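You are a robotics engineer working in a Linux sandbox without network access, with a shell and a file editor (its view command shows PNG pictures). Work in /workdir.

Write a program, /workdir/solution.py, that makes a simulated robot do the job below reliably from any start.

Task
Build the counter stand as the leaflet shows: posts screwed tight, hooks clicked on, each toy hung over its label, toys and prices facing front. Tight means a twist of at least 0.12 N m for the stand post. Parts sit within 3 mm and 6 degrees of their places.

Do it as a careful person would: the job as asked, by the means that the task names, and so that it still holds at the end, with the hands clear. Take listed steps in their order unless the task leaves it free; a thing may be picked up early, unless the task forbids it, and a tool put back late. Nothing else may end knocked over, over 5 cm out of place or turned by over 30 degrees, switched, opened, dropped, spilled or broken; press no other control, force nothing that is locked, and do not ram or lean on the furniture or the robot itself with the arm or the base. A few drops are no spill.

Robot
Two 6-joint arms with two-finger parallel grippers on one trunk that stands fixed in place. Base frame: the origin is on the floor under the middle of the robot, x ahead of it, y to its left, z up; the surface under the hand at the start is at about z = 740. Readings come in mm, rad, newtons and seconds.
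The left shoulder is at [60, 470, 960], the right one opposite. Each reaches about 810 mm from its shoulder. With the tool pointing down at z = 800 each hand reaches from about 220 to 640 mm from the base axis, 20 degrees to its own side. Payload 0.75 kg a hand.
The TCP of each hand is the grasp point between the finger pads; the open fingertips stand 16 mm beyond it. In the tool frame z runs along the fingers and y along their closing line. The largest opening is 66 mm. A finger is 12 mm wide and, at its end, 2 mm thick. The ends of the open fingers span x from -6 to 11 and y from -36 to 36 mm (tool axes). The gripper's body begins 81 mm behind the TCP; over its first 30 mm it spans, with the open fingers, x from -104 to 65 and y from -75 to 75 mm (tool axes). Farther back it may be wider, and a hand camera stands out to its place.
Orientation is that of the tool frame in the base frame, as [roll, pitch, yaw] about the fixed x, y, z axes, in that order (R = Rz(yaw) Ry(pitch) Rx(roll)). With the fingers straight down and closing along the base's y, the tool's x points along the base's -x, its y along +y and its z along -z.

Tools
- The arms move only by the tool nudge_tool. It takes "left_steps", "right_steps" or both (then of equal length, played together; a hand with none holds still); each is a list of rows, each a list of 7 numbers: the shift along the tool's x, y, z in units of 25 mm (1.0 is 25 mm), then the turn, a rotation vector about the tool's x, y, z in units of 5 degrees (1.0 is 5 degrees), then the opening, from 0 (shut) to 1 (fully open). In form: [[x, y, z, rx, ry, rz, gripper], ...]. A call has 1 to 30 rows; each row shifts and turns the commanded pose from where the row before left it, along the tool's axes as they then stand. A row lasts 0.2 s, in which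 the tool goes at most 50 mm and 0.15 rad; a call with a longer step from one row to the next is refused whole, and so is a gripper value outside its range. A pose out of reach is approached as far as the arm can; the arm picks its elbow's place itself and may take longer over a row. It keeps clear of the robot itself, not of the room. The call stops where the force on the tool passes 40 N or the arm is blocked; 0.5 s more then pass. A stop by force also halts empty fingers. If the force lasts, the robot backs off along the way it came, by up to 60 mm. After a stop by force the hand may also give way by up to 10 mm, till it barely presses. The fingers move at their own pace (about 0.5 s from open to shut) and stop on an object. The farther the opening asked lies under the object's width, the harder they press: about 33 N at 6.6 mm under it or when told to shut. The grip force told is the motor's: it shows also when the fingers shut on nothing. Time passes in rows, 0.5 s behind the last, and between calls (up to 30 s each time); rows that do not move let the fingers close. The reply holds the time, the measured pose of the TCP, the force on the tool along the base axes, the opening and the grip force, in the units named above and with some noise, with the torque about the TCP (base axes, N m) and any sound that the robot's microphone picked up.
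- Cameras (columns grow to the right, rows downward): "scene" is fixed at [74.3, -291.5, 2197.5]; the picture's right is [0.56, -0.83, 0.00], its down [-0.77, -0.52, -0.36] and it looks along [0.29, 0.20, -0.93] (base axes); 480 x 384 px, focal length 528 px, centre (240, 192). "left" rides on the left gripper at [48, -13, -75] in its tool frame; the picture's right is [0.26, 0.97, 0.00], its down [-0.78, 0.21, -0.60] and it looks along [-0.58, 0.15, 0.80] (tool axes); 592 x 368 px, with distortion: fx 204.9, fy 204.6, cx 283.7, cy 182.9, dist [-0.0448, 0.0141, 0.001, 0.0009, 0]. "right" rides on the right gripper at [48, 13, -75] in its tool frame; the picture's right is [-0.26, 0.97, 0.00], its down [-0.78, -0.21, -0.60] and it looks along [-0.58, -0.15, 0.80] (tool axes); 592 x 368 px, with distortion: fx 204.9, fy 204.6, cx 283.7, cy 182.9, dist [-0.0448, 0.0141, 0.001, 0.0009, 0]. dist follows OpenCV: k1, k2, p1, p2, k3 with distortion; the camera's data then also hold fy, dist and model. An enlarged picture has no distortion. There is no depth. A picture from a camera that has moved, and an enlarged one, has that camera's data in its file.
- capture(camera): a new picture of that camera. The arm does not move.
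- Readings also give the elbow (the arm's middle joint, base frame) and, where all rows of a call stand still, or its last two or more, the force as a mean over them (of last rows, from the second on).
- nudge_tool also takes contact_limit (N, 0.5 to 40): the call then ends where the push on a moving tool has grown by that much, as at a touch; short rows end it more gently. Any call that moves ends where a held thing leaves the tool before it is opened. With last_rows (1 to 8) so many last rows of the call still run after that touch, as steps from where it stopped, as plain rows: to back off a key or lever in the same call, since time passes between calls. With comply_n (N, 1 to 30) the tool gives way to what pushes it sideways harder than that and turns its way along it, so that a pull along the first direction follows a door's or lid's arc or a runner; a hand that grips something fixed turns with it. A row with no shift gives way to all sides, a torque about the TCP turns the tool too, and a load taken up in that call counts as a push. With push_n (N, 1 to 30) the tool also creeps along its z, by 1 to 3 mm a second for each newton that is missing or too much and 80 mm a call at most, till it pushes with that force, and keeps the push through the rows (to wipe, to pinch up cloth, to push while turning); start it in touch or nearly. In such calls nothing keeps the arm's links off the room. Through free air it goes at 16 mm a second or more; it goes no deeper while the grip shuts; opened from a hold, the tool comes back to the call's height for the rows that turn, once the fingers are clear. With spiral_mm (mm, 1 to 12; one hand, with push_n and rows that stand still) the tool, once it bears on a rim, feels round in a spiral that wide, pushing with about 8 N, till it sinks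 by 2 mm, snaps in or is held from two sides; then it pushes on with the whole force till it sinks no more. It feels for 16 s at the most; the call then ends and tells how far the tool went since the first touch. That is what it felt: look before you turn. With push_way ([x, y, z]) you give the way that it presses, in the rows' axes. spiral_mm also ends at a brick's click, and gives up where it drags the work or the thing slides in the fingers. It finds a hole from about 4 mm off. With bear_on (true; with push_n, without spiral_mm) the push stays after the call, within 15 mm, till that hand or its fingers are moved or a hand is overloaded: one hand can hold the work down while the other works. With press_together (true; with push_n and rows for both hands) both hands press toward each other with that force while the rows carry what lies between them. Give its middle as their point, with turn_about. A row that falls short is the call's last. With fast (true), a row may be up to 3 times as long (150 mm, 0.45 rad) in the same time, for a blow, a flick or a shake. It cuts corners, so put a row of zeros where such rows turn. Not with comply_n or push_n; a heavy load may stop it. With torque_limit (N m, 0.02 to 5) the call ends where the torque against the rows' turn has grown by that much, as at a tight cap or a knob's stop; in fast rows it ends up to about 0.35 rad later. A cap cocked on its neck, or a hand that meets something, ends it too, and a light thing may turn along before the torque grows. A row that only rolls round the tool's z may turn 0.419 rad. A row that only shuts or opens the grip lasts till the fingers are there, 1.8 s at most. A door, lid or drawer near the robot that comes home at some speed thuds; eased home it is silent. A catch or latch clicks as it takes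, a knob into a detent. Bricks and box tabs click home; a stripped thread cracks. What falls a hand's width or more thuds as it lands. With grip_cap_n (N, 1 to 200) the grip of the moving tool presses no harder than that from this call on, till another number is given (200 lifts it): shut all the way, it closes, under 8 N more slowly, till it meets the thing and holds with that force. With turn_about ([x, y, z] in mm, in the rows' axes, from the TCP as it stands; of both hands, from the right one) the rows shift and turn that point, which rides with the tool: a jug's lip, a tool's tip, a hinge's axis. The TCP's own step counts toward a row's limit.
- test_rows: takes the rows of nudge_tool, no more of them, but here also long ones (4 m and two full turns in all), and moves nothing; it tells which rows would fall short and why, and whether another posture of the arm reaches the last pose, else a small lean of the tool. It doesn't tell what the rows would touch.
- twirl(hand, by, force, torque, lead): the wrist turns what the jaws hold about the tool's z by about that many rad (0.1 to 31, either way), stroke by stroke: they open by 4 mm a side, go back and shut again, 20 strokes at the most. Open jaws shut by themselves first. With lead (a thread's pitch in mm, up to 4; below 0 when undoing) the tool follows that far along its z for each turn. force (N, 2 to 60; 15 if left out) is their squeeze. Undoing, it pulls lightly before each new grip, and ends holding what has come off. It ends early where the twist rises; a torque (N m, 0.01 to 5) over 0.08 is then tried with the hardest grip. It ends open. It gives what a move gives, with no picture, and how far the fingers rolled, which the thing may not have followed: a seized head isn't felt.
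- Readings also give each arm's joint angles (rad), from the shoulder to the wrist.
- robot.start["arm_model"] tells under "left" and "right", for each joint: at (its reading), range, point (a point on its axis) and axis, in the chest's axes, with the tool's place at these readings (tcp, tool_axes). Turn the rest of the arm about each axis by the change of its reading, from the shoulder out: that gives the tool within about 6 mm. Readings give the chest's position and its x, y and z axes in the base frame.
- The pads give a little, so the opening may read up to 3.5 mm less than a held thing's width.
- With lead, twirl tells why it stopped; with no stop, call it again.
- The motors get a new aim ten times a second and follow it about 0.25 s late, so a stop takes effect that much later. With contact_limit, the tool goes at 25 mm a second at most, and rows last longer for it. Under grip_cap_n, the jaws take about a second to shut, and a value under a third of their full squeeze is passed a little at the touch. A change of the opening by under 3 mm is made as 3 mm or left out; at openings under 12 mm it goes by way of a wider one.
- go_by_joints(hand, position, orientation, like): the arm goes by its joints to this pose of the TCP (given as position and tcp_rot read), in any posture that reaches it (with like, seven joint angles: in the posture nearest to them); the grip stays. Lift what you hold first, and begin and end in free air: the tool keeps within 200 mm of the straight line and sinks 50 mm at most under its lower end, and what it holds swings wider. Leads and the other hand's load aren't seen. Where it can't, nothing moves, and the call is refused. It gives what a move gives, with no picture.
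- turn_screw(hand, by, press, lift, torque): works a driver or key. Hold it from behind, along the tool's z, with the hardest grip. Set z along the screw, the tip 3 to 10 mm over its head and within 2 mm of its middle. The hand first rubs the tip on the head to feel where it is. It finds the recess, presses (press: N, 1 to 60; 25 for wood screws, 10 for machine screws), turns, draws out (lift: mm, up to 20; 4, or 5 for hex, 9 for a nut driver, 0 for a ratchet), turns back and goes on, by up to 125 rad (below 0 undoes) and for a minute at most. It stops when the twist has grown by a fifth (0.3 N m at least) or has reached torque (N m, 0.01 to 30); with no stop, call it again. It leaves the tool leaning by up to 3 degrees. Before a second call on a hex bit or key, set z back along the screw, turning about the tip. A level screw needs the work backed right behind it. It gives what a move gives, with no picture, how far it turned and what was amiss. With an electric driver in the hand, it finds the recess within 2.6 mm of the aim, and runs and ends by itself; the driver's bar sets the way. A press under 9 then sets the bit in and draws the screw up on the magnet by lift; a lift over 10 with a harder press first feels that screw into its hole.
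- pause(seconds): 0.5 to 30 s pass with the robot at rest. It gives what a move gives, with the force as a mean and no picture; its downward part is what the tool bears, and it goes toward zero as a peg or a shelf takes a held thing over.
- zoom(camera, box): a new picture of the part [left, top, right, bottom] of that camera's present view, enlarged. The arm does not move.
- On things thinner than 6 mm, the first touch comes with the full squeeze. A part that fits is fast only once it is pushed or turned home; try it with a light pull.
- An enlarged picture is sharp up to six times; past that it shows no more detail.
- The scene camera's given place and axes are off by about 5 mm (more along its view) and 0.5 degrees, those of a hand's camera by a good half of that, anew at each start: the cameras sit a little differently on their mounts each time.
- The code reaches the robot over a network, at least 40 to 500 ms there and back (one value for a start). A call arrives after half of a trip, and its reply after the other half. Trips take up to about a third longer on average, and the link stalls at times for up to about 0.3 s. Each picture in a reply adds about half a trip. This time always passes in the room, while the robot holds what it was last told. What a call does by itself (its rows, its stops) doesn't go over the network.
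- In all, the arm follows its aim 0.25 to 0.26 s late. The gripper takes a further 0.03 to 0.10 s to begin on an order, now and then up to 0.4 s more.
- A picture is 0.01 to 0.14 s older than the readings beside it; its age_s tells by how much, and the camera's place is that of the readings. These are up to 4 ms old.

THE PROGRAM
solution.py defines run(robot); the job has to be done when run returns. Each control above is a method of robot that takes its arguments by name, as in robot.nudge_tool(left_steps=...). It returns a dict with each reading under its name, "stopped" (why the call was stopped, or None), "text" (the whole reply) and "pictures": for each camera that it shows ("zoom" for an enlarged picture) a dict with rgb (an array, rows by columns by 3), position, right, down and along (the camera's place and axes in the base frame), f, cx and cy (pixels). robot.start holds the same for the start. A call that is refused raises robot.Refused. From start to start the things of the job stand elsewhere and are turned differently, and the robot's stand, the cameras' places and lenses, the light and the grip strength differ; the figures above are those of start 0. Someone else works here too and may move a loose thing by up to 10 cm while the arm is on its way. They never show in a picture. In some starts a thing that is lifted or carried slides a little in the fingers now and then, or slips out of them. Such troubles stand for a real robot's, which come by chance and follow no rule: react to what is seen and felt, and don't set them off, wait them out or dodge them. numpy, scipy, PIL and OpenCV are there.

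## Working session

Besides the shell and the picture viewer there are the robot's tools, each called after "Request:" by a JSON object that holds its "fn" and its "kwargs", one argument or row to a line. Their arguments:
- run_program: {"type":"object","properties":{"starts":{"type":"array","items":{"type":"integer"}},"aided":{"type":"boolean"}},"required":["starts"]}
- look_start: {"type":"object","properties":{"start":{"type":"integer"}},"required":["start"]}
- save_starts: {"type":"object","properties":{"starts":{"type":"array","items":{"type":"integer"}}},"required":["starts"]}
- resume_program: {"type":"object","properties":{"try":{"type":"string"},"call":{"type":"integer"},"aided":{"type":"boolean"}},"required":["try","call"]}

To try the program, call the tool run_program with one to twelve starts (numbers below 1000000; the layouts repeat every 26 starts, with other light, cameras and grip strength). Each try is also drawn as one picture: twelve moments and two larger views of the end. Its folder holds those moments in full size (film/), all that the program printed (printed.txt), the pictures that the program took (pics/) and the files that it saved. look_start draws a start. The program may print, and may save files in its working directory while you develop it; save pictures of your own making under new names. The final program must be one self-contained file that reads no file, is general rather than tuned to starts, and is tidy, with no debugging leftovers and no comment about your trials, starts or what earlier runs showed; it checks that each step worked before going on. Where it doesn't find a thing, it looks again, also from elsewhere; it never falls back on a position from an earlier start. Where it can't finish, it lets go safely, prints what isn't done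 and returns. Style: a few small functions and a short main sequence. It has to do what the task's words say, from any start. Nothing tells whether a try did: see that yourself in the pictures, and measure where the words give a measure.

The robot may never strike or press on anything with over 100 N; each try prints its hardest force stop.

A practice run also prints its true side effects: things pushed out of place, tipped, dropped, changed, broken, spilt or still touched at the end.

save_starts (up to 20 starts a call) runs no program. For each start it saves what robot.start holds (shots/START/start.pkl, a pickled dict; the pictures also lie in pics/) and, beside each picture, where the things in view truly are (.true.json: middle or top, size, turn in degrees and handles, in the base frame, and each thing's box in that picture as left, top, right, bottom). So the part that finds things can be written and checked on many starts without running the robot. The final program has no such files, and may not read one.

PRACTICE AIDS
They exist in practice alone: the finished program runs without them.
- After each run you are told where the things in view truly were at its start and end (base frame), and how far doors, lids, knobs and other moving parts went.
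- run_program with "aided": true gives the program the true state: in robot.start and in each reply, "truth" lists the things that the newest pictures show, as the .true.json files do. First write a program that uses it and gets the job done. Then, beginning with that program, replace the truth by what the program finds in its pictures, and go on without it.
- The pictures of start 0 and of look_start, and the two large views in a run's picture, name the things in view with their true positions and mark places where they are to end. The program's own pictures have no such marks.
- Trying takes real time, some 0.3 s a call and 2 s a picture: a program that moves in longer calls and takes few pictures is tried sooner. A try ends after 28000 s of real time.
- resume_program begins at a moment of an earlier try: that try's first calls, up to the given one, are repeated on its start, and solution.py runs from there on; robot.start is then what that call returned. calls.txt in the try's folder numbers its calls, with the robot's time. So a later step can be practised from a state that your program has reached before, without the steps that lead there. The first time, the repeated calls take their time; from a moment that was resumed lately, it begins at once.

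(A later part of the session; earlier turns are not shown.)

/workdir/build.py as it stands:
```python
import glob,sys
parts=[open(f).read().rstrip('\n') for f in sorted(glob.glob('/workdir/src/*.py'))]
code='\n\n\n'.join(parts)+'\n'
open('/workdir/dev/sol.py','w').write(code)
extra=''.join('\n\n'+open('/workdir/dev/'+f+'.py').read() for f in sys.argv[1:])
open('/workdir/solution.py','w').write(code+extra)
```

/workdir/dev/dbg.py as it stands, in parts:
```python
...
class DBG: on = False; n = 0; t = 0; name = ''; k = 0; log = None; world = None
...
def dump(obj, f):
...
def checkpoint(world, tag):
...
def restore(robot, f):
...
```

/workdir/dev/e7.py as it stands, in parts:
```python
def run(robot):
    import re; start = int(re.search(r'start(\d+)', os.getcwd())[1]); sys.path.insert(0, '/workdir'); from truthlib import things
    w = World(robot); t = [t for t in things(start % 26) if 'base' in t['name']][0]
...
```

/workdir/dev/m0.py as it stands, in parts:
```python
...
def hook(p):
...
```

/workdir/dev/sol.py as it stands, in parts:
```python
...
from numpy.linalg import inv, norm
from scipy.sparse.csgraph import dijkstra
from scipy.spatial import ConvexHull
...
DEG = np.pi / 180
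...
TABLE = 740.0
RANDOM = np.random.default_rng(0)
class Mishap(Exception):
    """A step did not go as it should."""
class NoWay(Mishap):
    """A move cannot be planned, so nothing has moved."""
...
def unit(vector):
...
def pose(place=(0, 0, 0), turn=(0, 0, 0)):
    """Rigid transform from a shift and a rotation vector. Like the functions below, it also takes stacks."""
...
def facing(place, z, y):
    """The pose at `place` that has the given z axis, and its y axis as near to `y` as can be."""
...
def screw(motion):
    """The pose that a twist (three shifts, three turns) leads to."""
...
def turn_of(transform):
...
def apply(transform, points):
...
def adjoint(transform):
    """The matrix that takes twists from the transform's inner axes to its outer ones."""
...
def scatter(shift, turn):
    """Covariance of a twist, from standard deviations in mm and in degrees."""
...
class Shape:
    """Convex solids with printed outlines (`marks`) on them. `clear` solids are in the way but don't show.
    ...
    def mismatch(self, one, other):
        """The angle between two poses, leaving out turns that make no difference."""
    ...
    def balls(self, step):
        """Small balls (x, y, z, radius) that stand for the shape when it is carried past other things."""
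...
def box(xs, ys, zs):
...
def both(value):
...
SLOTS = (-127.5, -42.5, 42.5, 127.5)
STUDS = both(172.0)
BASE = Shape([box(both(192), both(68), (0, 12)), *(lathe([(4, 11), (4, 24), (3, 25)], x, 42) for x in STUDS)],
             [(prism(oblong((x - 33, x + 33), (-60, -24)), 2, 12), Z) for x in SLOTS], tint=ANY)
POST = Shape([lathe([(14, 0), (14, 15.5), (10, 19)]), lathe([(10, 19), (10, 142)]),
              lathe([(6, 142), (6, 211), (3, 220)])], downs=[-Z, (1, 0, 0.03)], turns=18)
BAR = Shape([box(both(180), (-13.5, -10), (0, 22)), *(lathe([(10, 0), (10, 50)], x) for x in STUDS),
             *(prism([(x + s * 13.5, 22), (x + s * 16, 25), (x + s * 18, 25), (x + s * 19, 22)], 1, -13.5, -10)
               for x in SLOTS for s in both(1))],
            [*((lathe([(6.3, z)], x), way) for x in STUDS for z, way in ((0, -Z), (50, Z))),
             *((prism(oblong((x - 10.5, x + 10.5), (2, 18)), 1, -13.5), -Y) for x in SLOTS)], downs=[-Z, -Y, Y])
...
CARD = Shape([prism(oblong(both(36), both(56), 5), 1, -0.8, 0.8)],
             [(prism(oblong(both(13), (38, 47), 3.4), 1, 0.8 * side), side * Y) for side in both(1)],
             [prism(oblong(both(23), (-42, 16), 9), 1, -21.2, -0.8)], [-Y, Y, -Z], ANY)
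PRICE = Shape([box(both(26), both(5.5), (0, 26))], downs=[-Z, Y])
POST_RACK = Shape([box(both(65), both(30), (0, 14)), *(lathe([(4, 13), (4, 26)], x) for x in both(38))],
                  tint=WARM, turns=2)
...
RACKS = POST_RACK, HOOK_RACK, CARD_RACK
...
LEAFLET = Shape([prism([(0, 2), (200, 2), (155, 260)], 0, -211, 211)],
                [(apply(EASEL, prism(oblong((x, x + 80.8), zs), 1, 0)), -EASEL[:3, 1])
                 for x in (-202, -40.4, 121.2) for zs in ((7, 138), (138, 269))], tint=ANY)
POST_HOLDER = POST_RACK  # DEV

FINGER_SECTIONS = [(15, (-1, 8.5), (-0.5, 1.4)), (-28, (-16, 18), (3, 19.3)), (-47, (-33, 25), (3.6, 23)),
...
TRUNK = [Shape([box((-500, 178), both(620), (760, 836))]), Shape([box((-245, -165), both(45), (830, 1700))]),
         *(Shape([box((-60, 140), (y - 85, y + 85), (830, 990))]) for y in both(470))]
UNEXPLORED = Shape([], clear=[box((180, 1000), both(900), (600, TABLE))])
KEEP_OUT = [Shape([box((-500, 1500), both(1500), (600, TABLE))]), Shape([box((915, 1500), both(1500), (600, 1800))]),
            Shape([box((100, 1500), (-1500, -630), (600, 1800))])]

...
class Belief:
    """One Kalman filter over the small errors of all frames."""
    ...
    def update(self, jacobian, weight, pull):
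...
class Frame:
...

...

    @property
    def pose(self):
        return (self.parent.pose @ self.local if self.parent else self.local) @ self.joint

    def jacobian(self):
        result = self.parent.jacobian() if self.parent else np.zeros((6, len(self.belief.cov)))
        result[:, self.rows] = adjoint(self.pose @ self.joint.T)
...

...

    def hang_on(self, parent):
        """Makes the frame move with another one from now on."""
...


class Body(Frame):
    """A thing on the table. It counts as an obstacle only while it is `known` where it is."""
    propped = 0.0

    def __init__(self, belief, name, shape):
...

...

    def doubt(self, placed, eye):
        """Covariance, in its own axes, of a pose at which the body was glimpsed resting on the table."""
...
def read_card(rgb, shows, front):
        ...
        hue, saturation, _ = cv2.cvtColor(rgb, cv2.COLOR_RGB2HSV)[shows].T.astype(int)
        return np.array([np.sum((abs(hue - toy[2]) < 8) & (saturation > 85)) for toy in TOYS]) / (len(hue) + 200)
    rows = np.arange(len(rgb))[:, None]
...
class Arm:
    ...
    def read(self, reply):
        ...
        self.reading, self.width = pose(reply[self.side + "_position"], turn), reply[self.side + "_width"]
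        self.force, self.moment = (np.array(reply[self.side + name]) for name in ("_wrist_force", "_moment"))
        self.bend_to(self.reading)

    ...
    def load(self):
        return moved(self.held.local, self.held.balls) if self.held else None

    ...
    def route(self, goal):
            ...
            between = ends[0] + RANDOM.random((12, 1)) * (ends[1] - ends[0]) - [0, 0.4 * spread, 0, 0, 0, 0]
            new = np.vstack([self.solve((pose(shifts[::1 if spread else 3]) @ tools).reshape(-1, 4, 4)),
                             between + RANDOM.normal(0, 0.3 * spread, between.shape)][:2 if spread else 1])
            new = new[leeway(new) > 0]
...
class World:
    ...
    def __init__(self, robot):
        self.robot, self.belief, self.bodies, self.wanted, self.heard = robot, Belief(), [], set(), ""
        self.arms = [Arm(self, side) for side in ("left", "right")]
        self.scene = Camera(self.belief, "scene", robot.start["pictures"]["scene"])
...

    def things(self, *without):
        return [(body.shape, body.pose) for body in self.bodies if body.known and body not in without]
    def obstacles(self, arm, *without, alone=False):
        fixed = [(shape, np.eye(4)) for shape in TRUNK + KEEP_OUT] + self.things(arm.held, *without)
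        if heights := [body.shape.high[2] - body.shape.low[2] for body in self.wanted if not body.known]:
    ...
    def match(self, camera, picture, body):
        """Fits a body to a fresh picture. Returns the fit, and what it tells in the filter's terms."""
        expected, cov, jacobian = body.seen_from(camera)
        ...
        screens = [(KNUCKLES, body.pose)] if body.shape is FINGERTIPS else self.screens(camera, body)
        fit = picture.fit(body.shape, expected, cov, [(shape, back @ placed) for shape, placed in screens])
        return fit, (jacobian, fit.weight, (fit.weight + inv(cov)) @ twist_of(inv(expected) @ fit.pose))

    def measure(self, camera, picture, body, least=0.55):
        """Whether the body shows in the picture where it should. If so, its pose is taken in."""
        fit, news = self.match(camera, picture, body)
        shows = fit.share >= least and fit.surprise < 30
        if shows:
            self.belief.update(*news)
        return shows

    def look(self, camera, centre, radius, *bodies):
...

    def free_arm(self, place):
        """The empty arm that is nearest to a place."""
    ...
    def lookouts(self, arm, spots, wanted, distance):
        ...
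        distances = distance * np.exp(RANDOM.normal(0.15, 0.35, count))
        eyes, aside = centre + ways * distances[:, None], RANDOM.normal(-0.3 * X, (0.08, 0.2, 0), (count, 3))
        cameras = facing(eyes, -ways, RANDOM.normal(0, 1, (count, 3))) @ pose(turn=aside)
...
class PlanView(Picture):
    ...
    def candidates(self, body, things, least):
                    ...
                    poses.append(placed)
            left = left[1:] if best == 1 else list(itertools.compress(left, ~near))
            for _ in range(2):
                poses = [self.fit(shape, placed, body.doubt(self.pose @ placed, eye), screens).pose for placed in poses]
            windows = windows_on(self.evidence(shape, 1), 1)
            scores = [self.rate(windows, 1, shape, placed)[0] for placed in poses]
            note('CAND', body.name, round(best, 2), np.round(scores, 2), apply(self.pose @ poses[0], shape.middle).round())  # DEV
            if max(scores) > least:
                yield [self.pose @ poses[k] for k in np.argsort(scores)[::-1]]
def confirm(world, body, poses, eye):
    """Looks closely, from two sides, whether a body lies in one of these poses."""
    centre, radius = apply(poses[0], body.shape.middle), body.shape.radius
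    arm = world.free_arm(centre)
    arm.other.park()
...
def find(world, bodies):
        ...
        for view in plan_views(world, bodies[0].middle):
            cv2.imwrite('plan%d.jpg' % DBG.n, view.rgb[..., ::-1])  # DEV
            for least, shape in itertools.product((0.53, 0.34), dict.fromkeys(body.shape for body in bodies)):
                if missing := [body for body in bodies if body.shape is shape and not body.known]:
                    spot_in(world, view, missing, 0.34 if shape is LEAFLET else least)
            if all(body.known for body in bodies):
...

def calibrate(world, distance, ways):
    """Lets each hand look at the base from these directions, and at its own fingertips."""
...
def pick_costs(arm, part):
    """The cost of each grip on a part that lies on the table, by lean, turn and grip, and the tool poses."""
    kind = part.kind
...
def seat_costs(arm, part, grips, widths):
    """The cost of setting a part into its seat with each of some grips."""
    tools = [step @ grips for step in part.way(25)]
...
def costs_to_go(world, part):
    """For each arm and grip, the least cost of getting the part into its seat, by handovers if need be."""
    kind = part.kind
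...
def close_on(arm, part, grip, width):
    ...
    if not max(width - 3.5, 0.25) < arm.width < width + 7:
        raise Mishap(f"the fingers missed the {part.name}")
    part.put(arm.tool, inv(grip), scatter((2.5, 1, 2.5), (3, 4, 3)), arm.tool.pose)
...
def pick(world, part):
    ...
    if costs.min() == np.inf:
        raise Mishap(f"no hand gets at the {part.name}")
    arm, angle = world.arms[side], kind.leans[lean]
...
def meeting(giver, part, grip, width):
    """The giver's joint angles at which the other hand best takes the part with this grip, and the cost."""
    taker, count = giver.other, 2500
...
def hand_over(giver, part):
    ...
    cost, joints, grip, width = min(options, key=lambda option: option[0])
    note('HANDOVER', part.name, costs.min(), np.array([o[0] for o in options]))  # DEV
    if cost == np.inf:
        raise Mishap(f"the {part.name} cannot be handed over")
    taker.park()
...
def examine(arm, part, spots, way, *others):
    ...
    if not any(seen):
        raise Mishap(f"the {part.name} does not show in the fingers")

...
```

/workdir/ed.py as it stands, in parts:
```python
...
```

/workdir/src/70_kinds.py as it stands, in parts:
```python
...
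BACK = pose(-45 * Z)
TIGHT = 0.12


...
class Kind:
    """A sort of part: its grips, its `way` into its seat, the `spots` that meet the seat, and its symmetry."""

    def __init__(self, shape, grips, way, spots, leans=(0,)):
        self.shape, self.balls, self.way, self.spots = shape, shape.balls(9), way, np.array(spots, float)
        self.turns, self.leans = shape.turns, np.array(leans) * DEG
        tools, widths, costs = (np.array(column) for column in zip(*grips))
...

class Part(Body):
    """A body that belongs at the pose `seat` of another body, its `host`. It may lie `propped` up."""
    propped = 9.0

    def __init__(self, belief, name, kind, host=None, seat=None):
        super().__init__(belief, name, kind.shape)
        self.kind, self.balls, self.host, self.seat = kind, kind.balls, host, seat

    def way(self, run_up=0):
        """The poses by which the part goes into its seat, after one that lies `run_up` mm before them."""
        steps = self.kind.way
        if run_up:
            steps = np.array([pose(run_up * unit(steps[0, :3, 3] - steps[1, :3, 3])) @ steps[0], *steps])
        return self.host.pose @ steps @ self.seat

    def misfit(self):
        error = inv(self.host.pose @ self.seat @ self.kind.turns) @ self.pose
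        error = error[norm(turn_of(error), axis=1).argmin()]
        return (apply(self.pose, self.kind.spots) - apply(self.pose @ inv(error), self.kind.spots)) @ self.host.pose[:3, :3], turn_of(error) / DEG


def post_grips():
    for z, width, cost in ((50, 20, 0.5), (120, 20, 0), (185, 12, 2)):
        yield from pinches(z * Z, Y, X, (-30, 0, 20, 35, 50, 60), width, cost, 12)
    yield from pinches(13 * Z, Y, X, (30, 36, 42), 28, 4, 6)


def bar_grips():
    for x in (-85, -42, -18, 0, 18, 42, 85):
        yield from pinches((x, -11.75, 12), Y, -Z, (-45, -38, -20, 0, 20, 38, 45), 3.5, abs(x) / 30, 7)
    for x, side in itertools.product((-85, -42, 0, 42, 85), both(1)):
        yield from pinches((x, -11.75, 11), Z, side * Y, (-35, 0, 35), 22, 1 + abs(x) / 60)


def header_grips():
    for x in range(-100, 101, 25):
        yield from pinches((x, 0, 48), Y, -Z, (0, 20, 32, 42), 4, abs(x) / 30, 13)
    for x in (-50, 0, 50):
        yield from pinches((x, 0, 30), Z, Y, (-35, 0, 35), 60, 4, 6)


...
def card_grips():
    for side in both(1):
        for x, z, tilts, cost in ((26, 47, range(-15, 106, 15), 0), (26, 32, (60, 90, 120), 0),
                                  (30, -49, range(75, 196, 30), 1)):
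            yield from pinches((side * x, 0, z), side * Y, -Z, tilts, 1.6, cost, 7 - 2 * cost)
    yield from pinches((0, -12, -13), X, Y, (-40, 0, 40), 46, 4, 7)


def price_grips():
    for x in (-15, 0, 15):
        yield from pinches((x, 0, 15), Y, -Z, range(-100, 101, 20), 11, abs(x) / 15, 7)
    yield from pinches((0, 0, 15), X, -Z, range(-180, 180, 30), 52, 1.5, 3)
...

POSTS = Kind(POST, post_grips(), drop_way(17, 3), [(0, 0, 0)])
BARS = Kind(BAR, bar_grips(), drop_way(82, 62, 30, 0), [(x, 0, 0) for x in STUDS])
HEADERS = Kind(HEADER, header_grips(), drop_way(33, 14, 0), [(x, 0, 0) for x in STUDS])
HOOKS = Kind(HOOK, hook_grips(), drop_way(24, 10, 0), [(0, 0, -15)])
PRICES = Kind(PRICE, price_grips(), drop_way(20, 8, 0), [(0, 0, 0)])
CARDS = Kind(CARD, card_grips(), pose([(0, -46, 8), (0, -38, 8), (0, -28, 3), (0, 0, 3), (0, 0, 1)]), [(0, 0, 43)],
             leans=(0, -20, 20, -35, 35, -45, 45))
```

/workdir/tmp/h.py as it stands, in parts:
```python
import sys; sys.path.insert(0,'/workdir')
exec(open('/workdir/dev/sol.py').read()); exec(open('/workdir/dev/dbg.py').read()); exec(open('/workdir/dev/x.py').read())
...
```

```bash
cd /workdir && python - <<'E'
from ed import sub
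sub('00','from scipy.sparse.csgraph','from scipy.optimize import linear_sum_assignment\nfrom scipy.sparse.csgraph')
sub('20','POST_HOLDER = POST_RACK  # DEV\n','',
'''UNEXPLORED = Shape([], clear=[box((180, 1000), both(900), (600, TABLE))])
KEEP_OUT = [Shape([box((-500, 1500), both(1500), (600, TABLE))]), Shape([box((915, 1500), both(1500), (600, 1800))]),
            Shape([box((100, 1500), (-1500, -630), (600, 1800))])]''',
'''UNEXPLORED = Shape([], clear=[box((180, 1000), both(900), (600, TABLE))])
TABLE_TOP = Shape([box((-500, 1500), both(1500), (600, TABLE))])
WALLS = [Shape([box((915, 1500), both(1500), (600, 1800))]), Shape([box((100, 1500), (-1500, -630), (600, 1800))])]''')
sub('30','''    def hang_on(self, parent):''','''    def relabel(self, turn):
        """Turns the frame's own axes."""
        change, cov, self.local = adjoint(inv(turn)), self.belief.cov, self.local @ turn
        cov[self.rows] = change @ cov[self.rows]
        cov[:, self.rows] = cov[:, self.rows] @ change.T

    def hang_on(self, parent):''',
'''    def doubt(self, placed, eye):''','''    def read_print(self, picture, placed, screens):
        """Whether what is printed on the body, if that matters, is what it should be."""
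        return True

    def doubt(self, placed, eye):''')
sub('50','''            new = np.vstack([self.solve((pose(shifts[::1 if spread else 3]) @ tools).reshape(-1, 4, 4)),
''','''            lifted = pose(shifts[::1 if spread else 3]) @ tools
            new = np.vstack([self.solve(np.vstack([*lifted, tools @ pose((-25 - 25 * spread) * Z)])),
''','''        self.force, self.moment = (np.array(reply[self.side + name]) for name in ("_wrist_force", "_moment"))
''','''        self.moment, self.squeeze = reply[self.side + "_moment"], reply[self.side + "_gripper_force"]
        self.force = np.array(reply[self.side + "_wrist_force"])  # DEV
''')
sub('60','TRUNK + KEEP_OUT]','(TABLE_TOP, *TRUNK, *WALLS)]',
'''        fit = picture.fit(body.shape, expected, cov, [(shape, back @ placed) for shape, placed in screens])
        return fit, (jacobian''','''        screens = [(shape, back @ placed) for shape, placed in screens]
        fit = picture.fit(body.shape, expected, cov, screens)
        return fit, screens, (jacobian''',
'Returns the fit, and what it tells in the filter\'s terms.','Returns the fit, what may hide the body, and the news for the filter.',
'''least=0.55):
        """Whether the body shows in the picture where it should. If so, its pose is taken in."""
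        fit, news = self.match(camera, picture, body)''','''least=0.5):
        """Whether the body shows in the picture where it should. If so, its pose is taken in."""
        fit, screens, news = self.match(camera, picture, body)''',
'''            self.belief.update(*news)
''','''            self.belief.update(*news)
            body.read_print(picture, fit.pose, screens)
''','RANDOM.normal(-0.3 * X, (0.08, 0.2, 0), (count, 3))','RANDOM.normal(-0.38 * X, (0.06, 0.13, 0), (count, 3))')
sub('30','''        """Whether what is printed on the body, if that matters, is what it should be."""
        return True
''','''        """Takes in what is printed on the body, where that matters."""
''','''    propped = 0.0
''','''    propped, looks = 0.0, np.zeros((4, 1))
''')
sub('65','''            left = left[1:] if best == 1 else list(itertools.compress(left, ~near))
            for _ in range(2):
                poses = [self.fit(shape, placed, body.doubt(self.pose @ placed, eye), screens).pose for placed in poses]
            windows = windows_on(self.evidence(shape, 1), 1)
''','''            stowed = best == 1
            left = left[1:] if stowed else list(itertools.compress(left, ~near))
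            for _ in range(0 if stowed else 2):
                poses = [self.fit(shape, placed, body.doubt(self.pose @ placed, eye), screens).pose for placed in poses]
            windows = windows_on(self.evidence(shape, 1), 5 if stowed else 1)
''','if max(scores) > least:','if max(scores) > (0.25 if stowed else least):',
'''    for side in both(1):
        world.view(arm, centre, unit((arm.shoulder[:3, 3] - centre) * [1, 1, 0]) + 1.1 * side * Y + 2.2 * Z, 150 + radius)
        picture = world.snap(arm.camera, centre, radius + 30)
        if side < 0:
            placed = max(poses, key=merit) if len(poses) > 1 else poses[0]
            body.put(None, placed, body.doubt(placed, eye))
        if not world.measure(arm.camera, picture, body, 0.5):
            return False
    return True
''','''    body.looks, placed = Body.looks, poses[0]
    homeward, across = unit((arm.shoulder[:3, 3] - centre) * [1, 1, 0]), -arm.sign * Y
    for first in (True, False):
        normal = placed[:3, np.argmin(shape.high - shape.low)]
        across = -across if abs(normal[2]) > 0.8 else -np.sign(normal @ across) * unit(normal * [1, 1, 0])
        world.view(arm, centre, 0.4 * homeward + 1.4 * across + 2 * Z + normal[2] * normal, 150 + shape.radius)
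        picture = world.snap(arm.camera, centre, shape.radius + 30)
        if first:
            placed = max(poses, key=merit) if len(poses) > 1 else placed
            body.put(None, placed, body.doubt(placed, eye))
        if not world.measure(arm.camera, picture, body, 0.62 if shape is PRICE else 0.5):
            return False
    return shape is not CARD or body.looks.any()
''','''    centre, radius = apply(poses[0], body.shape.middle), body.shape.radius
''','''    shape, centre = body.shape, apply(poses[0], body.shape.middle)
''',"            cv2.imwrite('plan%d.jpg' % DBG.n, view.rgb[..., ::-1])  # DEV\n","            keep_plan(world, view)  # DEV\n",
'0.34 if shape is LEAFLET else least','least - 0.15 if shape in (LEAFLET, BAR, *RACKS) else least')
s=open('src/70_kinds.py').read()
a=s.index('class Part(Body)'); b=s.index('def post_grips')
s=s[:a]+'''class Part(Body):
    """A body that belongs at the pose `seat` of another body, its `host`, once its `mates` are in place."""
    propped = 9.0

    def __init__(self, belief, name, kind, host, seat, mates=()):
        super().__init__(belief, name, kind.shape)
        self.kind, self.host, self.seat, self.other_mates = kind, host, seat, mates
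        self.done, self.tries = False, 0

    @property
    def mates(self):
        return self.other_mates or [self.host]

    def way(self, run_up=0):
        """The poses by which the part goes into its seat, after one that lies `run_up` mm before them."""
        steps = self.kind.way
        if run_up:
            steps = np.array([pose(run_up * unit(steps[0, :3, 3] - steps[1, :3, 3])) @ steps[0], *steps])
        return self.host.pose @ steps @ self.seat

    def offset(self, goal):
        """How far the spots that meet the seat lie from where they would be in the given pose."""
        spots = self.kind.spots
        return norm(apply(goal @ self.kind.turns, spots) - apply(self.pose, spots), axis=2).max(1).min()

    def sits(self):
        seat = self.host.pose @ self.seat
        tilt = norm(seat[:3, 2] - self.pose[:3, 2]) if self.shape is POST else self.shape.mismatch(seat, self.pose)
        note('SITS', self.name, misfit(self))  # DEV
        return self.offset(seat) < self.kind.slack and tilt < 6 * DEG

    def read_print(self, picture, placed, screens):
        """Adds up how the part looks, for each flip that keeps its outline and each design, and takes the best flip."""
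        middle, read = self.shape.middle * Z, {CARD: read_card, PRICE: read_price}.get(self.shape)
        side = unit(inv(placed)[:3, 3] - middle)[1]
        if read and abs(side) > 0.25:
            rgb, shows = face_in(picture, self.shape, placed, screens)
            scores = np.array([read(rgb[::up, ::up], shows[::up, ::up], front == (side < 0))
                               for up in (1, -1) for front in (True, False)])
            if scores.max() > 0.3 and shows.mean() > 0.35:
                looks = self.looks + scores * shows.mean()
                flip = looks.max(1).argmax()
                note('  PRINT', self.name, flip, scores[flip])  # DEV
                self.looks = looks[np.arange(4) ^ flip]
                self.relabel(pose(middle, np.pi * [0 * X, Z, Y, X][flip]) @ pose(-middle))


'''+s[b:]
open('src/70_kinds.py','w').write(s)
sub('70','the `spots` that meet the seat, and its symmetry."""','and the `spots` that meet the seat within `slack`."""',
'way, spots, leans=(0,)):','way, spots, slack=4.5, leans=(0,)):',
'self.turns, self.leans = shape.turns, np.array(leans) * DEG','self.turns, self.slack, self.leans = shape.turns, slack, np.array(leans) * DEG',
'drop_way(17, 3), [(0, 0, 0)])','drop_way(17, 1), [(0, 0, 0)], 8)','drop_way(33, 14, 0)','drop_way(31, 8, 0)','drop_way(24, 10, 0)','drop_way(26, 0)','drop_way(20, 8, 0)','drop_way(20, -1)',
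'(0, -28, 3), (0, 0, 3), (0, 0, 1)]','(0, -24, 3), (0, 0, 2)]','TIGHT = 0.12\n','')
sub('45','for toy in TOYS]) / (len(hue) + 200)','for toy in TOYS]) / (len(hue) + 200) - 0.1')
sub('50','self.held.balls','self.held.kind.balls')
E
cat > src/80_handling.py <<'E'
# --------------------------------------------------------------------------------- picking, handing over, setting in

NUDGE = scatter((1.5, 1.5, 0), (0, 0, 0.4))


def compass(count):
    """Level unit vectors all round."""
    return apply(pose(turn=np.arange(count)[:, None] * 2 * np.pi / count * Z), X)


def pick_costs(arm, part):
    """The cost of each grip on a part that lies on the table, by lean, turn and grip, and the tool poses."""
    kind = part.kind
    leans = pose(8 * Z, kind.leans[:, None, None, None] * X) @ pose(-8 * Z)
    tools = part.pose @ kind.grips @ leans
    openings = opening_for(kind.widths + 16 * abs(kind.leans)[:, None, None])
    costs = arm.effort([tools @ BACK, tools @ pose(-20 * Z), tools, pose(40 * Z) @ tools],
                       arm.world.obstacles(arm, part, alone=True), openings)
    return costs + kind.costs + 2 * abs(kind.leans)[:, None, None], tools


def seat_costs(arm, part, grips, widths, least=0.8):
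    """The cost of setting a part into its seat with each of some grips."""
    tools, obstacles = [step @ grips for step in part.way(25)], arm.world.obstacles(arm, part, alone=True)
    return arm.effort(tools + [tools[-1] @ BACK], obstacles, opening_for(widths), least)


def costs_to_go(world, part):
    """For each arm and grip, the least cost of getting the part into its seat, by handovers if need be."""
    kind = part.kind
    costs = {arm: seat_costs(arm, part, kind.grips, kind.widths).min(0) + kind.costs for arm in world.arms}
    for _ in range(3):
        costs = {arm: np.minimum(costs[arm], (kind.handovers + costs[arm.other]).min(1)) for arm in world.arms}
    return costs


def reach_for(arm, body, grip, opening):
    """Brings the open fingers round a body, looking on the way whether it is still there."""
    world = arm.world
    arm.open_to(opening)
    arm.travel(arm.solve(body.pose @ grip @ BACK))
    body.loosen(NUDGE, pose(body.middle))
    for back in (45, 18):
        arm.settle(body.pose @ grip @ pose(-back * Z), within=back / 12)
        if not (world.look(arm.camera, (body.pose @ grip)[:3, 3], 75, body)[0] or world.glimpse(body)):
            body.known = body is arm.other.held
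            raise Mishap(f"the {body.name} is not where it was")
    arm.settle(body.pose @ grip, within=1.8)


def close_on(arm, part, grip, width):
    arm.grip(0)
    note('GRIP', part.name, width, arm.width, arm.squeeze)  # DEV
    if not max(width - 3.5, 0.25) < arm.width < width + 7:
        part.known = part is arm.other.held
        let_go(arm, width)
        raise Mishap(f"the fingers missed the {part.name}")
    part.put(arm.tool, inv(grip), scatter((2.5, 1, 2.5), (3, 4, 3)), arm.tool.pose)
    arm.held = part


def let_go(arm, width=0):
    arm.held = None
    arm.grip(opening_for(max(width, arm.width + 1)))
    arm.glide(arm.tool.pose @ BACK, free=False)


def lift(arm, part):
    """Takes a part clear: back out of its seat, out from under what leans on it, or else straight up."""
    world, shift = arm.world, 40 * Z
    others = [(other.shape, other.pose) for other in world.parts if other.known and other is not part]
    if min(map(part.offset, part.way())) < 20:
        for step in part.way(10)[-2::-1]:
            if part.offset(part.way()[-1]) < norm((step - part.way()[-1])[:3, 3]):
                arm.glide(pose((step - part.pose)[:3, 3]) @ arm.tool.pose, 8, free=False)
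        return
    if clearance(moved(drop_way(12, 18, 24, 30) @ part.pose, part.kind.balls), others).min() < -2:
        shifts = np.linspace(0.2, 1, 9)[:, None, None] * (75 * compass(16) + 10 * Z)
        gaps = clearance(moved(pose(shifts) @ part.pose, part.kind.balls), world.things(part), 10)
        costs = arm.effort(pose(shifts) @ arm.tool.pose, world.obstacles(arm), arm.width) - gaps.sum(0)
        note('PULL', costs)  # DEV
        if costs.min() < np.inf:
            arm.glide(pose(shifts[-1, costs.argmin()]) @ arm.tool.pose, 8, free=False)
    arm.glide(pose(shift) @ arm.tool.pose, free=False)


def pick(world, part):
    kind, later = part.kind, costs_to_go(world, part)
    costs, tools = zip(*(pick_costs(arm, part) for arm in world.arms))
    costs = np.array([cost + later[arm] for cost, arm in zip(costs, world.arms)])
    side, lean, turn, grip = np.unravel_index((costs + part.tries * RANDOM.random(costs.shape)).argmin(), costs.shape)
    note('PICK', part.name, side, lean, turn, grip, costs.min().round(1), later[world.arms[side]][grip].round(1), np.isfinite(costs).sum())  # DEV
    if costs.min() == np.inf:
        raise NoWay(f"no hand gets at the {part.name}")
    arm, angle, width = world.arms[side], kind.leans[lean], kind.widths[grip]
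    arm.other.park()
    reach_for(arm, part, inv(part.pose) @ tools[side][lean, turn, grip], opening_for(width + 16 * abs(angle)))
    if angle:
        arm.glide(arm.tool.pose @ pose(50 * abs(angle) * np.sign(arm.tool.pose[2, 1]) * Y))
    close_on(arm, part, kind.grips[turn, grip], width)
    lift(arm, part)
    return arm


def meeting(giver, part, grip, width):
    """The giver's joint angles at which the other hand best takes the part with this grip, and the cost."""
    taker, count = giver.other, 2500
    places = RANDOM.uniform((300, -160, 860), (520, 160, 1120), (count, 3))
    gives = facing(places, RANDOM.normal((0.3, -giver.sign, -0.3), 0.6, (count, 3)), RANDOM.normal(0, 1, (count, 3)))
    takes = gives @ part.local @ grip
    ease = np.minimum(leeway(giver.solve(gives)), leeway(taker.solve(takes)))
    gives, takes = (tools[np.argsort(-ease)[:250]] for tools in (gives, takes))
    obstacles = giver.world.obstacles(giver, alone=True)
    costs = giver.effort([gives, gives @ BACK], obstacles, giver.width, 22) + gives[:, 2, 3] / 100
    costs += taker.effort([takes, takes @ BACK], obstacles, width, 22)
    costs += np.where(clearance(moved(gives, giver.load()), obstacles) > 22, 0, np.inf)
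    costs += norm(giver.solve(gives) - giver.joints, axis=1) / 4
    return giver.solve(gives[costs.argmin()]), costs.min()


def hand_over(giver, part):
    world, taker, kind = giver.world, giver.other, part.kind
    costs = kind.handover_costs(inv(part.local), giver.width) + costs_to_go(world, part)[taker]
    options = []
    for turn, grip in zip(*np.unravel_index(np.argsort(costs, axis=None)[:12], costs.shape)):
        joints, cost = meeting(giver, part, kind.grips[turn, grip], kind.widths[grip])
        options.append((cost + costs[turn, grip], joints, kind.grips[turn, grip], kind.widths[grip]))
    cost, joints, grip, width = min(options, key=lambda option: option[0])
    note('HANDOVER', part.name, costs.min().round(1), np.array([o[0] for o in options]).round(), grip[:3, 3], grip[:3, 2])  # DEV
    if cost == np.inf:
        raise NoWay(f"the {part.name} cannot be handed over")
    taker.park()
    giver.travel(joints)
    examine(giver, part, [part.middle], -(part.pose @ grip)[:3, 2])
    reach_for(taker, part, grip, opening_for(width))
    close_on(taker, part, inv(part.pose) @ taker.tool.pose, width)
    let_go(giver)
    return taker


def examine(arm, part, spots, way):
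    """Measures how a part, which may have slid, lies in the fingers."""
    world = arm.world
    for looseness in (1, 3, 9):
        part.loosen(looseness * scatter((3, 0.3, 3), (1, 6, 1)), arm.tool.pose)
        world.view(arm.other, np.array(spots), way, 120 + part.shape.radius)
        if any([world.look(hand.camera, part.middle, part.shape.radius + 25, part)[0] for hand in (arm.other, arm)]):
            return
        way = unit(way) + RANDOM.normal(0, 0.5, 3)
    put_down(arm, part)
    raise Mishap(f"the {part.name} does not show in the fingers")


def put_down(arm, part):
    """Lays a part on a free spot of the table, as nearly as may be in a way that it can rest."""
    count, obstacles = 3000, arm.world.obstacles(arm, alone=True)
    tilts = RANDOM.normal(0, (1, 1, 0), (count, 3)) * RANDOM.random((count, 1))
    places = pose(RANDOM.uniform((300, -450, 0), (750, 550, 0), (count, 3)), RANDOM.uniform(0, 7, (count, 1)) * Z)
    places = places @ pose(turn=tilts) @ RANDOM.choice(part.shape.rests, count)
    places[:, 2, 3] += TABLE + 5 - apply(places, part.kind.balls[:, :3])[..., 2].min(1)
    tools = places @ inv(part.local)
    costs = arm.effort([pose(50 * Z) @ tools, tools, tools @ BACK], obstacles, WIDEST, 5) + 10 * norm(tilts, axis=1)
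    costs -= clearance(moved(places, part.kind.balls[::4]), arm.world.things(part), 60) / 3
    if costs.min() == np.inf:
        raise NoWay(f"there is no room to put the {part.name} down")
    arm.other.park()
    arm.travel(arm.solve(pose(50 * Z) @ tools[costs.argmin()]))
    arm.glide(tools[costs.argmin()], 6, free=False)
    part.hang_on(None)
    part.known = False
    let_go(arm)


def carry_to_seat(arm, part):
    """Brings a held part before its seat, by handovers if need be. Returns the arm that then holds it."""
    world, turns = arm.world, part.kind.turns
    for _ in range(6):
        costs = seat_costs(arm, part, turns @ inv(part.local), arm.width, -1)
        note('SEAT', costs.min().round(1))  # DEV
        if costs.min() == np.inf:
            arm = hand_over(arm, part)
            continue
        part.relabel(inv(turns[costs.argmin()]))
        arm.other.park()
        arm.travel(arm.solve(part.way(25)[0] @ inv(part.local)))
        examine(arm, part, apply(part.way()[0], part.kind.spots), [0, -0.7 * arm.sign, 0.4] - world.base.pose[:3, 1])
        if seat_costs(arm, part, inv(part.local)[None], arm.width, -1) < np.inf:
            return arm
    raise Mishap(f"no grip gets the {part.name} to its seat")


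def line_up(arm, part):
    """Brings a held part, by sight, to where its way into the seat begins."""
    world, spots = arm.world, part.kind.spots
    world.base.loosen(NUDGE)
    if not world.glimpse(world.base):
        raise Mishap("the base is not where it was")
    for cameras in ([arm.other.camera, world.scene], [arm.other.camera, arm.camera, world.scene]):
        for spot, camera in itertools.product(apply(part.way()[0], spots), cameras):
            world.look(camera, spot, 70, part, *part.mates)
        arm.settle(part.way()[0] @ inv(part.local), apply(part.local, spots))


def slide_in(arm, part):
    """Slides a part home and lets it go. If it jams, it is drawn back."""
    world = arm.world
    for step in range(1, len(part.kind.way)):
        arm.glide(part.way()[step] @ inv(part.local), 5, free=False)
        part.loosen(scatter((3, 0.3, 3), (1, 3, 1)), arm.tool.pose)
        world.base.loosen(NUDGE / 4)
        for camera in (arm.other.camera, arm.camera):
            world.look(camera, part.middle, part.shape.radius + 25, part, *part.mates)
        note('STEP', misfit(part), arm.force)  # DEV
        if part.offset(part.way()[step]) > 8.5:
            lift(arm, part)
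            raise Mishap(f"the {part.name} jams")
    part.hang_on(part.host)
    let_go(arm)


def check_seated(world, part):
    """Looks, from several sides if need be, whether a part sits in its seat."""
    radius = part.shape.radius
    for way in (None, (0.5, -1, 0.5), (-0.5, -1, 0.7), (0, -1, 0.3)):
        part.loosen(scatter(2, 100 / radius), pose(part.middle))
        world.base.loosen(NUDGE)
        if way:
            arm = world.free_arm(part.middle)
            arm.other.park()
            world.view(arm, part.middle, world.base.pose[:3, :3] @ way, 140 + radius)
        seen = [world.look(arm.camera, part.middle, radius + 40, *part.mates, part)[-1] for arm in world.arms
                if arm.camera.covers(part.middle) and norm(arm.camera.pose[:3, 3] - part.middle) < 300 + radius]
        if any(seen) and part.sits():
            return
    part.hang_on(None)
    part.known, part.done = any(seen), False
    raise Mishap(f"the {part.name} does not sit in its seat")
E
cat > src/85_fastening.py <<'E'
# -------------------------------------------------------------------------------------- screwing, clicking, towing

THREAD = 3 * 2 * np.pi
BIT = 6 * DEG


def longest_swing(arm, post, width):
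    """Tool poses, given from the base, of the longest clockwise swing round a post where it is so wide."""
    orbit = post.seat @ pose(turn=-np.arange(120)[:, None, None] * BIT * Z) @ POSTS.grips[0, POSTS.widths == width]
    tools, obstacles = post.host.pose @ orbit, arm.world.obstacles(arm, post, alone=True)
    fine = arm.effort([tools[:-1], tools[1:], tools[1:] @ BACK], obstacles, opening_for(width), 3) < np.inf
    runs = np.array(list(itertools.accumulate(fine, lambda run, good: (run + 1) * good, initial=0 * fine[0])))
    end, grip = np.unravel_index(runs.argmax(), runs.shape)
    return orbit[end + 1 - runs.max():end + 1, grip][:45]


def twist(world, post, width, angle, pace):
    """Turns a post where it is so wide, by at least that angle, and on till the fingers are felt to slip on it.

    The twist is felt after every `pace` bits of a swing. Returns how hard the fingers squeezed.
    """
    arm, swing = max(((arm, longest_swing(arm, post, width)) for arm in world.arms), key=lambda pair: len(pair[1]))
    note('SWING', width, len(swing))  # DEV
    if len(swing) < 4:
        raise NoWay("no hand has room to turn the post")
    base, felt, pieces = world.base, [], np.array_split(np.arange(1, len(swing)), 1 + (len(swing) - 2) // pace)
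    arm.other.park()
    reach_for(arm, base, swing[0], opening_for(width))
    for piece in itertools.cycle(pieces):
        if arm.opening:
            if felt and piece is pieces[0]:
                arm.follow(arm.solve(base.pose @ swing[::-1]))
            arm.settle(base.pose @ swing[piece[0] - 1], within=1.8)
            arm.grip(0)
        arm.follow(np.vstack([arm.goal, arm.solve(base.pose @ swing[piece])]), 25, free=False)
        felt.append(arm.moment[2])
        angle, squeeze, holds = angle - len(piece) * BIT, arm.squeeze, arm.width > width - 3.5
        note('FELT', round(angle / DEG), arm.width, felt[-1], np.mean(felt[-6:]).round(2))  # DEV
        if not holds or angle < 0 and sum(felt[-6:]) > 0.4 or angle < -100 * BIT * pace / 6:
            break
        if piece is pieces[-1] or arm.width < width - 1.6 or sum(felt[-3:]) > 0.2 or angle < 0:
            arm.grip(opening_for(width))
            base.loosen(NUDGE, post.pose)
            world.glimpse(base)
    let_go(arm, width)
    if not (holds and sum(felt[-6:]) > 0.4):
        raise Mishap("the post does not get tight")
    return squeeze


def screw_tight(world, post):
    """Screws a post down by its shaft. Weak fingers slip there too soon, so they finish at its wider foot."""
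    if twist(world, post, 20, 1.08 * THREAD, 6) < 26:
        twist(world, post, 28, 8 * BIT, 3)


def click_on(world, hook):
    """Pushes a hook's clip straight down with the shut fingertips, till it is heard to snap."""
    leans = pose(turn=box(*2 * [np.arange(-45, 46, 15) * DEG], [0]))[:, None]
    ways = np.vstack(pose(3 * Z) @ leans @ facing(0 * Z, -Z, compass(4)) @ pose((-3.5, 0, -15.5)))
    tools = hook.pose @ ways
    costs = np.array([arm.effort(drop_way(40, 7)[:, None] @ tools, world.obstacles(arm, alone=True), 0)
                      for arm in world.arms]) + 8 * tools[:, 2, 2]
    if costs.min() == np.inf:
        raise NoWay("no hand gets at the hook's clip")
    side, way = np.unravel_index(costs.argmin(), costs.shape)
    arm, way = world.arms[side], ways[way]
    arm.other.park()
    arm.grip(0)
    arm.travel(arm.solve(pose(40 * Z) @ hook.pose @ way))
    for force in (17, 22, 27):
        arm.settle(pose(10 * Z) @ hook.pose @ way, within=2)
        world.look(arm.camera, hook.pose[:3, 3], 70, hook.host, hook)
        arm.settle(pose(6 * Z) @ hook.pose @ way)
        lever = levers(arm.poses(arm.joints), hook.pose[:3, 3])[0]
        arm.glide(hook.pose @ way, 5, free=False, push=-force * lever[:, 2] / STIFFNESS)
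        note('PUSH', force, arm.force, 'snap' in world.heard)  # DEV
        arm.glide(pose(40 * Z) @ hook.pose @ way, free=False)
        if "snap" in world.heard:
            return
    raise Mishap("the hook does not click on")


def pull_of(stud, shift):
    """How the base, which rubs on the table, moves when it is pulled a little way by a stud."""
    turn = np.cross(stud, shift) / (stud @ stud + 170 ** 2)
    return screw(np.r_[shift - np.cross(turn, stud), turn])


HANDLES = box(STUDS, [42], [0])
PULLS = np.array([pull_of(stud, 25 * way) for way in compass(16) for stud in HANDLES])


def awkwardness(bases):
    """How far, in mm, poses of the base are from facing the robot within easy reach."""
    x, y, turn = bases[..., 0, 3], bases[..., 1, 3], np.arctan2(bases[..., 1, 1], bases[..., 0, 1])
    return norm([x - 465, (abs(y) - 70) / 3, 170 * turn], axis=0)


def plan_tow(world):
    """A row of PULLS that takes the base past all other things to a handier place, found by a beam search."""
    things = [(body.shape, body.pose) for body in world.bodies[1:] if body.known and not body.parent]
    things += [(wall, np.eye(4)) for wall in WALLS]
    rim = Shape([box(both(192), both(68), (0, 4))]).balls(14)
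    shoulders = np.array([arm.shoulder[:3, 3] for arm in world.arms])
    bases, costs, plans, seen = world.base.pose[None], np.zeros(1), np.zeros((1, 0), int), {}
    best = awkwardness(bases)[0] - 15, []
    for _ in range(60):
        old, pull = np.divmod(np.arange(len(bases) * len(PULLS)), len(PULLS))
        bases, plans = bases[old] @ PULLS[pull], np.c_[plans[old], pull]
        reach = norm(apply(bases, HANDLES)[np.arange(len(pull)), pull % 2, None] - shoulders, axis=2).min(1)
        costs = costs[old] + 2 + 4 * (plans[:, -2:].sum(1) % 2) + (reach - 700).clip(0) ** 2 / 100
        cells = (bases[:, :2, 1::2] / [0.08, 14]).round().astype(int)
        mark = object()
        kept = [k for k in np.argsort(costs + awkwardness(bases))[:3000]
                if costs[k] < best[0] and seen.setdefault(cells[k].tobytes(), (mark, k)) == (mark, k)][:600]
        if not kept:
            break
        gaps = clearance(moved(bases[kept], rim), things)
        bases, plans, costs = bases[kept], plans[kept], costs[kept] + 40 * np.exp(-gaps.clip(-20) / 4) + 999 * (gaps < -3)
        totals = costs + awkwardness(bases) + 30 * np.exp(-gaps.clip(0) / 10)
        best = min(best, (totals.min(), plans[totals.argmin()].tolist()))
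    return best[1]


def tow(world, pulls):
    """Takes the base by a stud, or by the post on it, and makes the first few of some pulls."""
    base, post = world.base, world.parts[pulls[0] % 2]
    pulls = list(itertools.takewhile(lambda pull: pull % 2 == pulls[0] % 2, pulls[:4]))
    places = apply(np.array(list(itertools.accumulate(PULLS[pulls], np.matmul, initial=base.pose))), post.seat[:3, 3])
    height, width = (50, 20) if post.parent is base else (8, 8)
    grips = np.array([grip for grip, _, _ in pinches(height * Z, Y, X, (30, 40, 50, 60), width, depth=width / 2 + 1)])
    grips = np.vstack(post.seat @ POST.turns[:, None] @ grips)
    tools = pose(places - places[0])[:, None] @ base.pose @ grips
    costs = np.array([arm.effort([tools[0] @ BACK, *tools, tools[-1] @ BACK], world.obstacles(arm, *world.stand, alone=True),
                                 opening_for(width), 4) for arm in world.arms]) + 3 * grips[:, 2, 2]
    note('TOW', pulls, costs.min().round(1), base.pose[:2, 3], round(turn_of(base.pose)[2] / DEG))  # DEV
    if costs.min() == np.inf:
        raise NoWay("no hand gets at the base")
    side, grip = np.unravel_index(costs.argmin(), costs.shape)
    arm = world.arms[side]
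    arm.other.park()
    reach_for(arm, base, grips[grip], opening_for(width + 4))
    arm.grip(0)
    for pull, shift in zip(pulls, np.diff(places, axis=0)):
        if arm.width > width - 3.5:
            arm.glide(pose(shift) @ arm.poses(arm.goal)[6], 8, free=False)
            base.relabel(PULLS[pull])
            base.loosen(scatter((2, 2, 0), (0, 0, 1.5)), base.pose @ post.seat)
    let_go(arm, width)
    locate_base(world)
E
cat > src/90_main.py <<'E'
# --------------------------------------------------------------------------------------------------------- the job

ORDER = [POSTS, BARS, HOOKS, CARDS, PRICES, HEADERS]
PATIENCE = 7


def lay_out(world):
    """Lists the things on the table, each part with its seat."""
    part = functools.partial(Part, world.belief)
    base = world.base = Body(world.belief, "base", BASE)
    posts = [part("post", POSTS, base, pose((x, 42, 12))) for x in STUDS]
    bar = part("bar", BARS, base, pose((0, 42, 154)), posts)
    hooks = [part("hook", HOOKS, bar, pose((x, -11.75, 22), 1.5 * DEG * X)) for x in SLOTS]
    cards = [part("toy card", CARDS, hook, pose((0, -38, -13), 6 * DEG * X) @ pose(-47 * Z)) for hook in hooks]
    prices = [part("price holder", PRICES, hook, pose((0, -81.35, 13.2))) for hook in hooks]
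    header = part("header", HEADERS, base, pose((0, 42, 208)), [*posts, bar])
    leaflet, *racks = Body(world.belief, "leaflet", LEAFLET), *(Body(world.belief, "rack", rack) for rack in RACKS)
    world.parts = [*posts, bar, *hooks, *cards, *prices, header]
    world.bodies = [base, leaflet, header, bar, *racks, *posts, *cards, *prices, *hooks]
    world.wanted.update(world.bodies)


def explore(world):
    for arm in world.arms:
        arm.glide(pose(max(1100 - arm.tool.pose[2, 3], 20) * Z) @ arm.tool.pose, free=False)
    locate_base(world)
    calibrate(world, 430, [(-0.3, 0.4, 1), (-0.7, 0.1, 1), (-0.3, 0.8, 1)])
    find(world, world.bodies[1:])


def place_base(world):
    """Tows the base till it faces the robot within easy reach, as far as there is room."""
    for _ in range(25):
        if not (pulls := plan_tow(world)):
            return
        attempt(world, tow, pulls)


def next_part(world):
    """The part whose turn it is. Each card is first given to the hook over its label."""
    hooks, cards = ([part for part in world.parts if part.kind is kind] for kind in (HOOKS, CARDS))
    looks = [card.looks[0] * np.ones(len(hooks)) for card in cards]
    for card, slot in zip(cards, linear_sum_assignment(looks, maximize=True)[1]):
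        card.host = hooks[slot]
    ready = [part for part in world.parts if not part.done and part.tries < PATIENCE
             and all(mate is world.base or mate.done for mate in part.mates)]
    return min(ready, default=None, key=lambda part: (
        not world.holder(part), ORDER.index(part.kind), part.tries // 3, world.bodies.index(part.host)))


def install(world, part):
    """Gets a part from wherever it is into its seat, and fastens it."""
    if part.parent is not part.host:
        if not (part.known or find(world, [part])):
            raise Mishap(f"the {part.name} is nowhere to be seen")
        arm = carry_to_seat(world.holder(part) or pick(world, part), part)
        world.heard = ""
        line_up(arm, part)
        slide_in(arm, part)
    check_seated(world, part)
    if part.kind is POSTS:
        screw_tight(world, part)
    if part.kind is HOOKS:
        click_on(world, part)
    part.put(part.host, part.seat, scatter((1, 0.3, 0.3), (1.5, 1, 1)) if part.kind is HOOKS else scatter(0.2, 0.15))
    part.done = True


def attempt(world, step, *arguments):
    """Whether a step worked. If not, the empty hands draw back and what may have moved is no longer trusted."""
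    try:
        step(world, *arguments)
        return True
    except Mishap as mishap:
        print("Mishap:", mishap)
        note('MISHAP', mishap, [arm.width for arm in world.arms])  # DEV
    for arm in world.arms:
        if (part := arm.held) and arm.width < max(part.kind.widths.min() - 3.5, 0.25):
            arm.held, part.known = None, min(map(part.offset, part.way())) < 15
            part.put(*((part.host, part.seat) if part.known else (None, part.pose)), scatter(2, 2))
    with contextlib.suppress(Mishap):
        for arm in sorted(world.arms, key=lambda arm: arm.held is not None):
            arm.park()
        locate_base(world)
    return False


def assemble(world):
    while part := next_part(world):
        checkpoint(world, str(DBG.n)); note('INSTALL', part.name, world.parts.index(part), part.tries)  # DEV
        part.tries += not attempt(world, install, part)
        if world.holder(part) and part.tries in (4, PATIENCE):
            attempt(world, lambda world: put_down(world.holder(part), part))


def run(robot):
    world = World(robot)
    lay_out(world)
    if attempt(world, explore):
        place_base(world)
        attempt(world, calibrate, 240, [(-1, 0.2, 1), (-0.6, 1, 0.6), (-1, -0.3, 0.5), (0, 0, 1), (-1, 0.5, 0.4)])
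        assemble(world)
        for part in [part for part in world.parts if part.done and part.kind in (CARDS, PRICES)]:
            attempt(world, check_seated, part)
        assemble(world)
    for arm in world.arms:
        attempt(world, lambda _: arm.park())
    missing = [part.name for part in world.parts if not part.done]
    print("Not done: " + ", ".join(missing) if missing else "The stand is built.")
E
python - <<'E'
from ed import sub
sub('60','''    def free_arm(self, place):''','''    def glimpse(self, body):
        """Whether any camera, from where it is, sees the body where it should be."""
        cameras = [camera for camera in (self.scene, *(arm.camera for arm in self.arms)) if camera.covers(body.middle)]
        return any(self.measure(camera, self.snap(camera, body.middle, body.shape.radius + 20), body, 0.58)
                   for camera in cameras)

    def holder(self, part):
        return next((arm for arm in self.arms if arm.held is part), None)

    def free_arm(self, place):''','''    def things(self, *without):''','''    @property
    def stand(self):
        """The base and the parts that sit on it."""
        return [self.base, *(part for part in self.parts if part.parent is part.host)]

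    def things(self, *without):''',
'''        self.robot, self.belief, self.bodies, self.wanted, self.heard = robot, Belief(), [], set(), ""
''','''        self.robot, self.belief, self.heard = robot, Belief(), ""
        self.base, self.parts, self.bodies, self.wanted = None, [], [], set()
''')
sub('65','''def calibrate(world''','''def locate_base(world):
    world.base.loosen(scatter((3, 3, 0), (0, 0, 1)))
    if not (world.base.known and world.glimpse(world.base) or find(world, [world.base])):
        raise Mishap("the base is nowhere to be seen")


def calibrate(world''')
E
cat > dev/x.py <<'E'
def shot(w, cam, c, r, name):
    p = w.snap(cam, np.array(c, float), r); cv2.imwrite('%s.png' % name, p.rgb[..., ::-1]); return p
def keep_plan(w, view):
    cv2.imwrite('plan%d.jpg' % DBG.n, view.rgb[..., ::-1]); l = view.light; view.light = None; dump((view, w), 'plan%d.pkl' % DBG.n); view.light = l
def misfit(self):
    error = inv(self.host.pose @ self.seat @ self.kind.turns) @ self.pose
    error = error[norm(turn_of(error), axis=1).argmin()]
    return ((apply(self.pose, self.kind.spots) - apply(self.pose @ inv(error), self.kind.spots)) @ self.host.pose[:3, :3]).round(1).tolist(), (turn_of(error) / DEG).round(1).tolist()
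def report(w):
    import re; sys.path.insert(0, '/workdir'); from truthlib import things
    T = things(int(re.search(r'start(\d+)', os.getcwd())[1]) % 26); off = w.base.middle - [t for t in T if 'base' in t['name']][0]['centre']
    for t in T:
        b = min(w.bodies, key=lambda b: norm(t['centre'] + off - b.middle) + 1e3 * (not b.known)); R = b.pose; e = b.middle - off - t['centre']
        dy = (np.arctan2(R[1, 0], R[0, 0]) / DEG - t['yaw'] + 180) % 360 - 180; dt = np.arccos(R[2, 2].clip(-1, 1)) / DEG - t['tilt']
        bad = norm(e) > 8 or abs(dt) > 6 or (abs(dy) > 8 and len(b.shape.turns) == 1) or ('card' in t['name'] and 'ybgp'[b.looks[0].argmax()] != t['name'][0])
        note('BADBODY' if bad else 'BODY', t['name'], t['centre'], b.name, e.round(), 'tilt', t['tilt'], round(dt), 'dyaw', round(dy))
    note('MISSING', [b.name for b in w.bodies if not b.known])
E
cat > dev/e9.py <<'E'
def run(robot):
    w = World(robot); lay_out(w); explore(w); checkpoint(w, 'seen'); report(w)
E
python build.py dbg x e9; df -h /workdir | tail -1; du -sh runs; cat > tmp/t7.py <<'E'
exec(open('/workdir/tmp/h.py').read())
w=restore(None,'runs/029_start22/state_seen.pkl')
t=time.time(); p=plan_tow(w); print(p,time.time()-t); T=w.base.pose
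for k in p: T=T@PULLS[k]; print(k%2,T[:2,3].round(),round(turn_of(T)[2]/DEG),end='; ')
E
python tmp/t7.py
```

```text
/dev/vda        252G  3.4G   78G   5% /
1.8G	runsTraceback (most recent call last):
  File "/workdir/tmp/t7.py", line 3, in <module>
    t=time.time(); p=plan_tow(w); print(p,time.time()-t); T=w.base.pose
                     ~~~~~~~~^^^
  File "<string>", line 1732, in plan_tow
  File "<string>", line 679, in clearance
AttributeError: 'NoneType' object has no attribute 'middle'
```

```bash
cd /workdir && grep -h MEM runs/027*/log.txt; free -m; sed -i "s/^t=time.time(); p=plan/[setattr(b,'shape',POST_RACK) for b in w.bodies if b.shape is None]\n&/" tmp/t7.py; python tmp/t7.py; wc -l dev/sol.py
```

```text
[93 102s c3] MEM 157864
[97 122s c3] MEM 158272
[96 134s c3] MEM 159800
[94 131s c3] MEM 161276
[96 114s c3] MEM 159540
[94 100s c3] MEM 158208
               total        used        free      shared  buff/cache   available
Mem:            3984         338        3546          13         327        3645
Swap:              0           0           0
[7, 9, 7, 9, 9, 9, 9, 9, 7] 0.05167031288146973
1 [670. 173.] 178; 1 [667. 160.] -178; 1 [656. 146.] -174; 1 [655. 133.] -170; 1 [655. 120.] -166; 1 [655. 107.] -162; 1 [657.  94.] -158; 1 [659.  82.] -154; 1 [655.  64.] -150; 1875 dev/sol.py
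```

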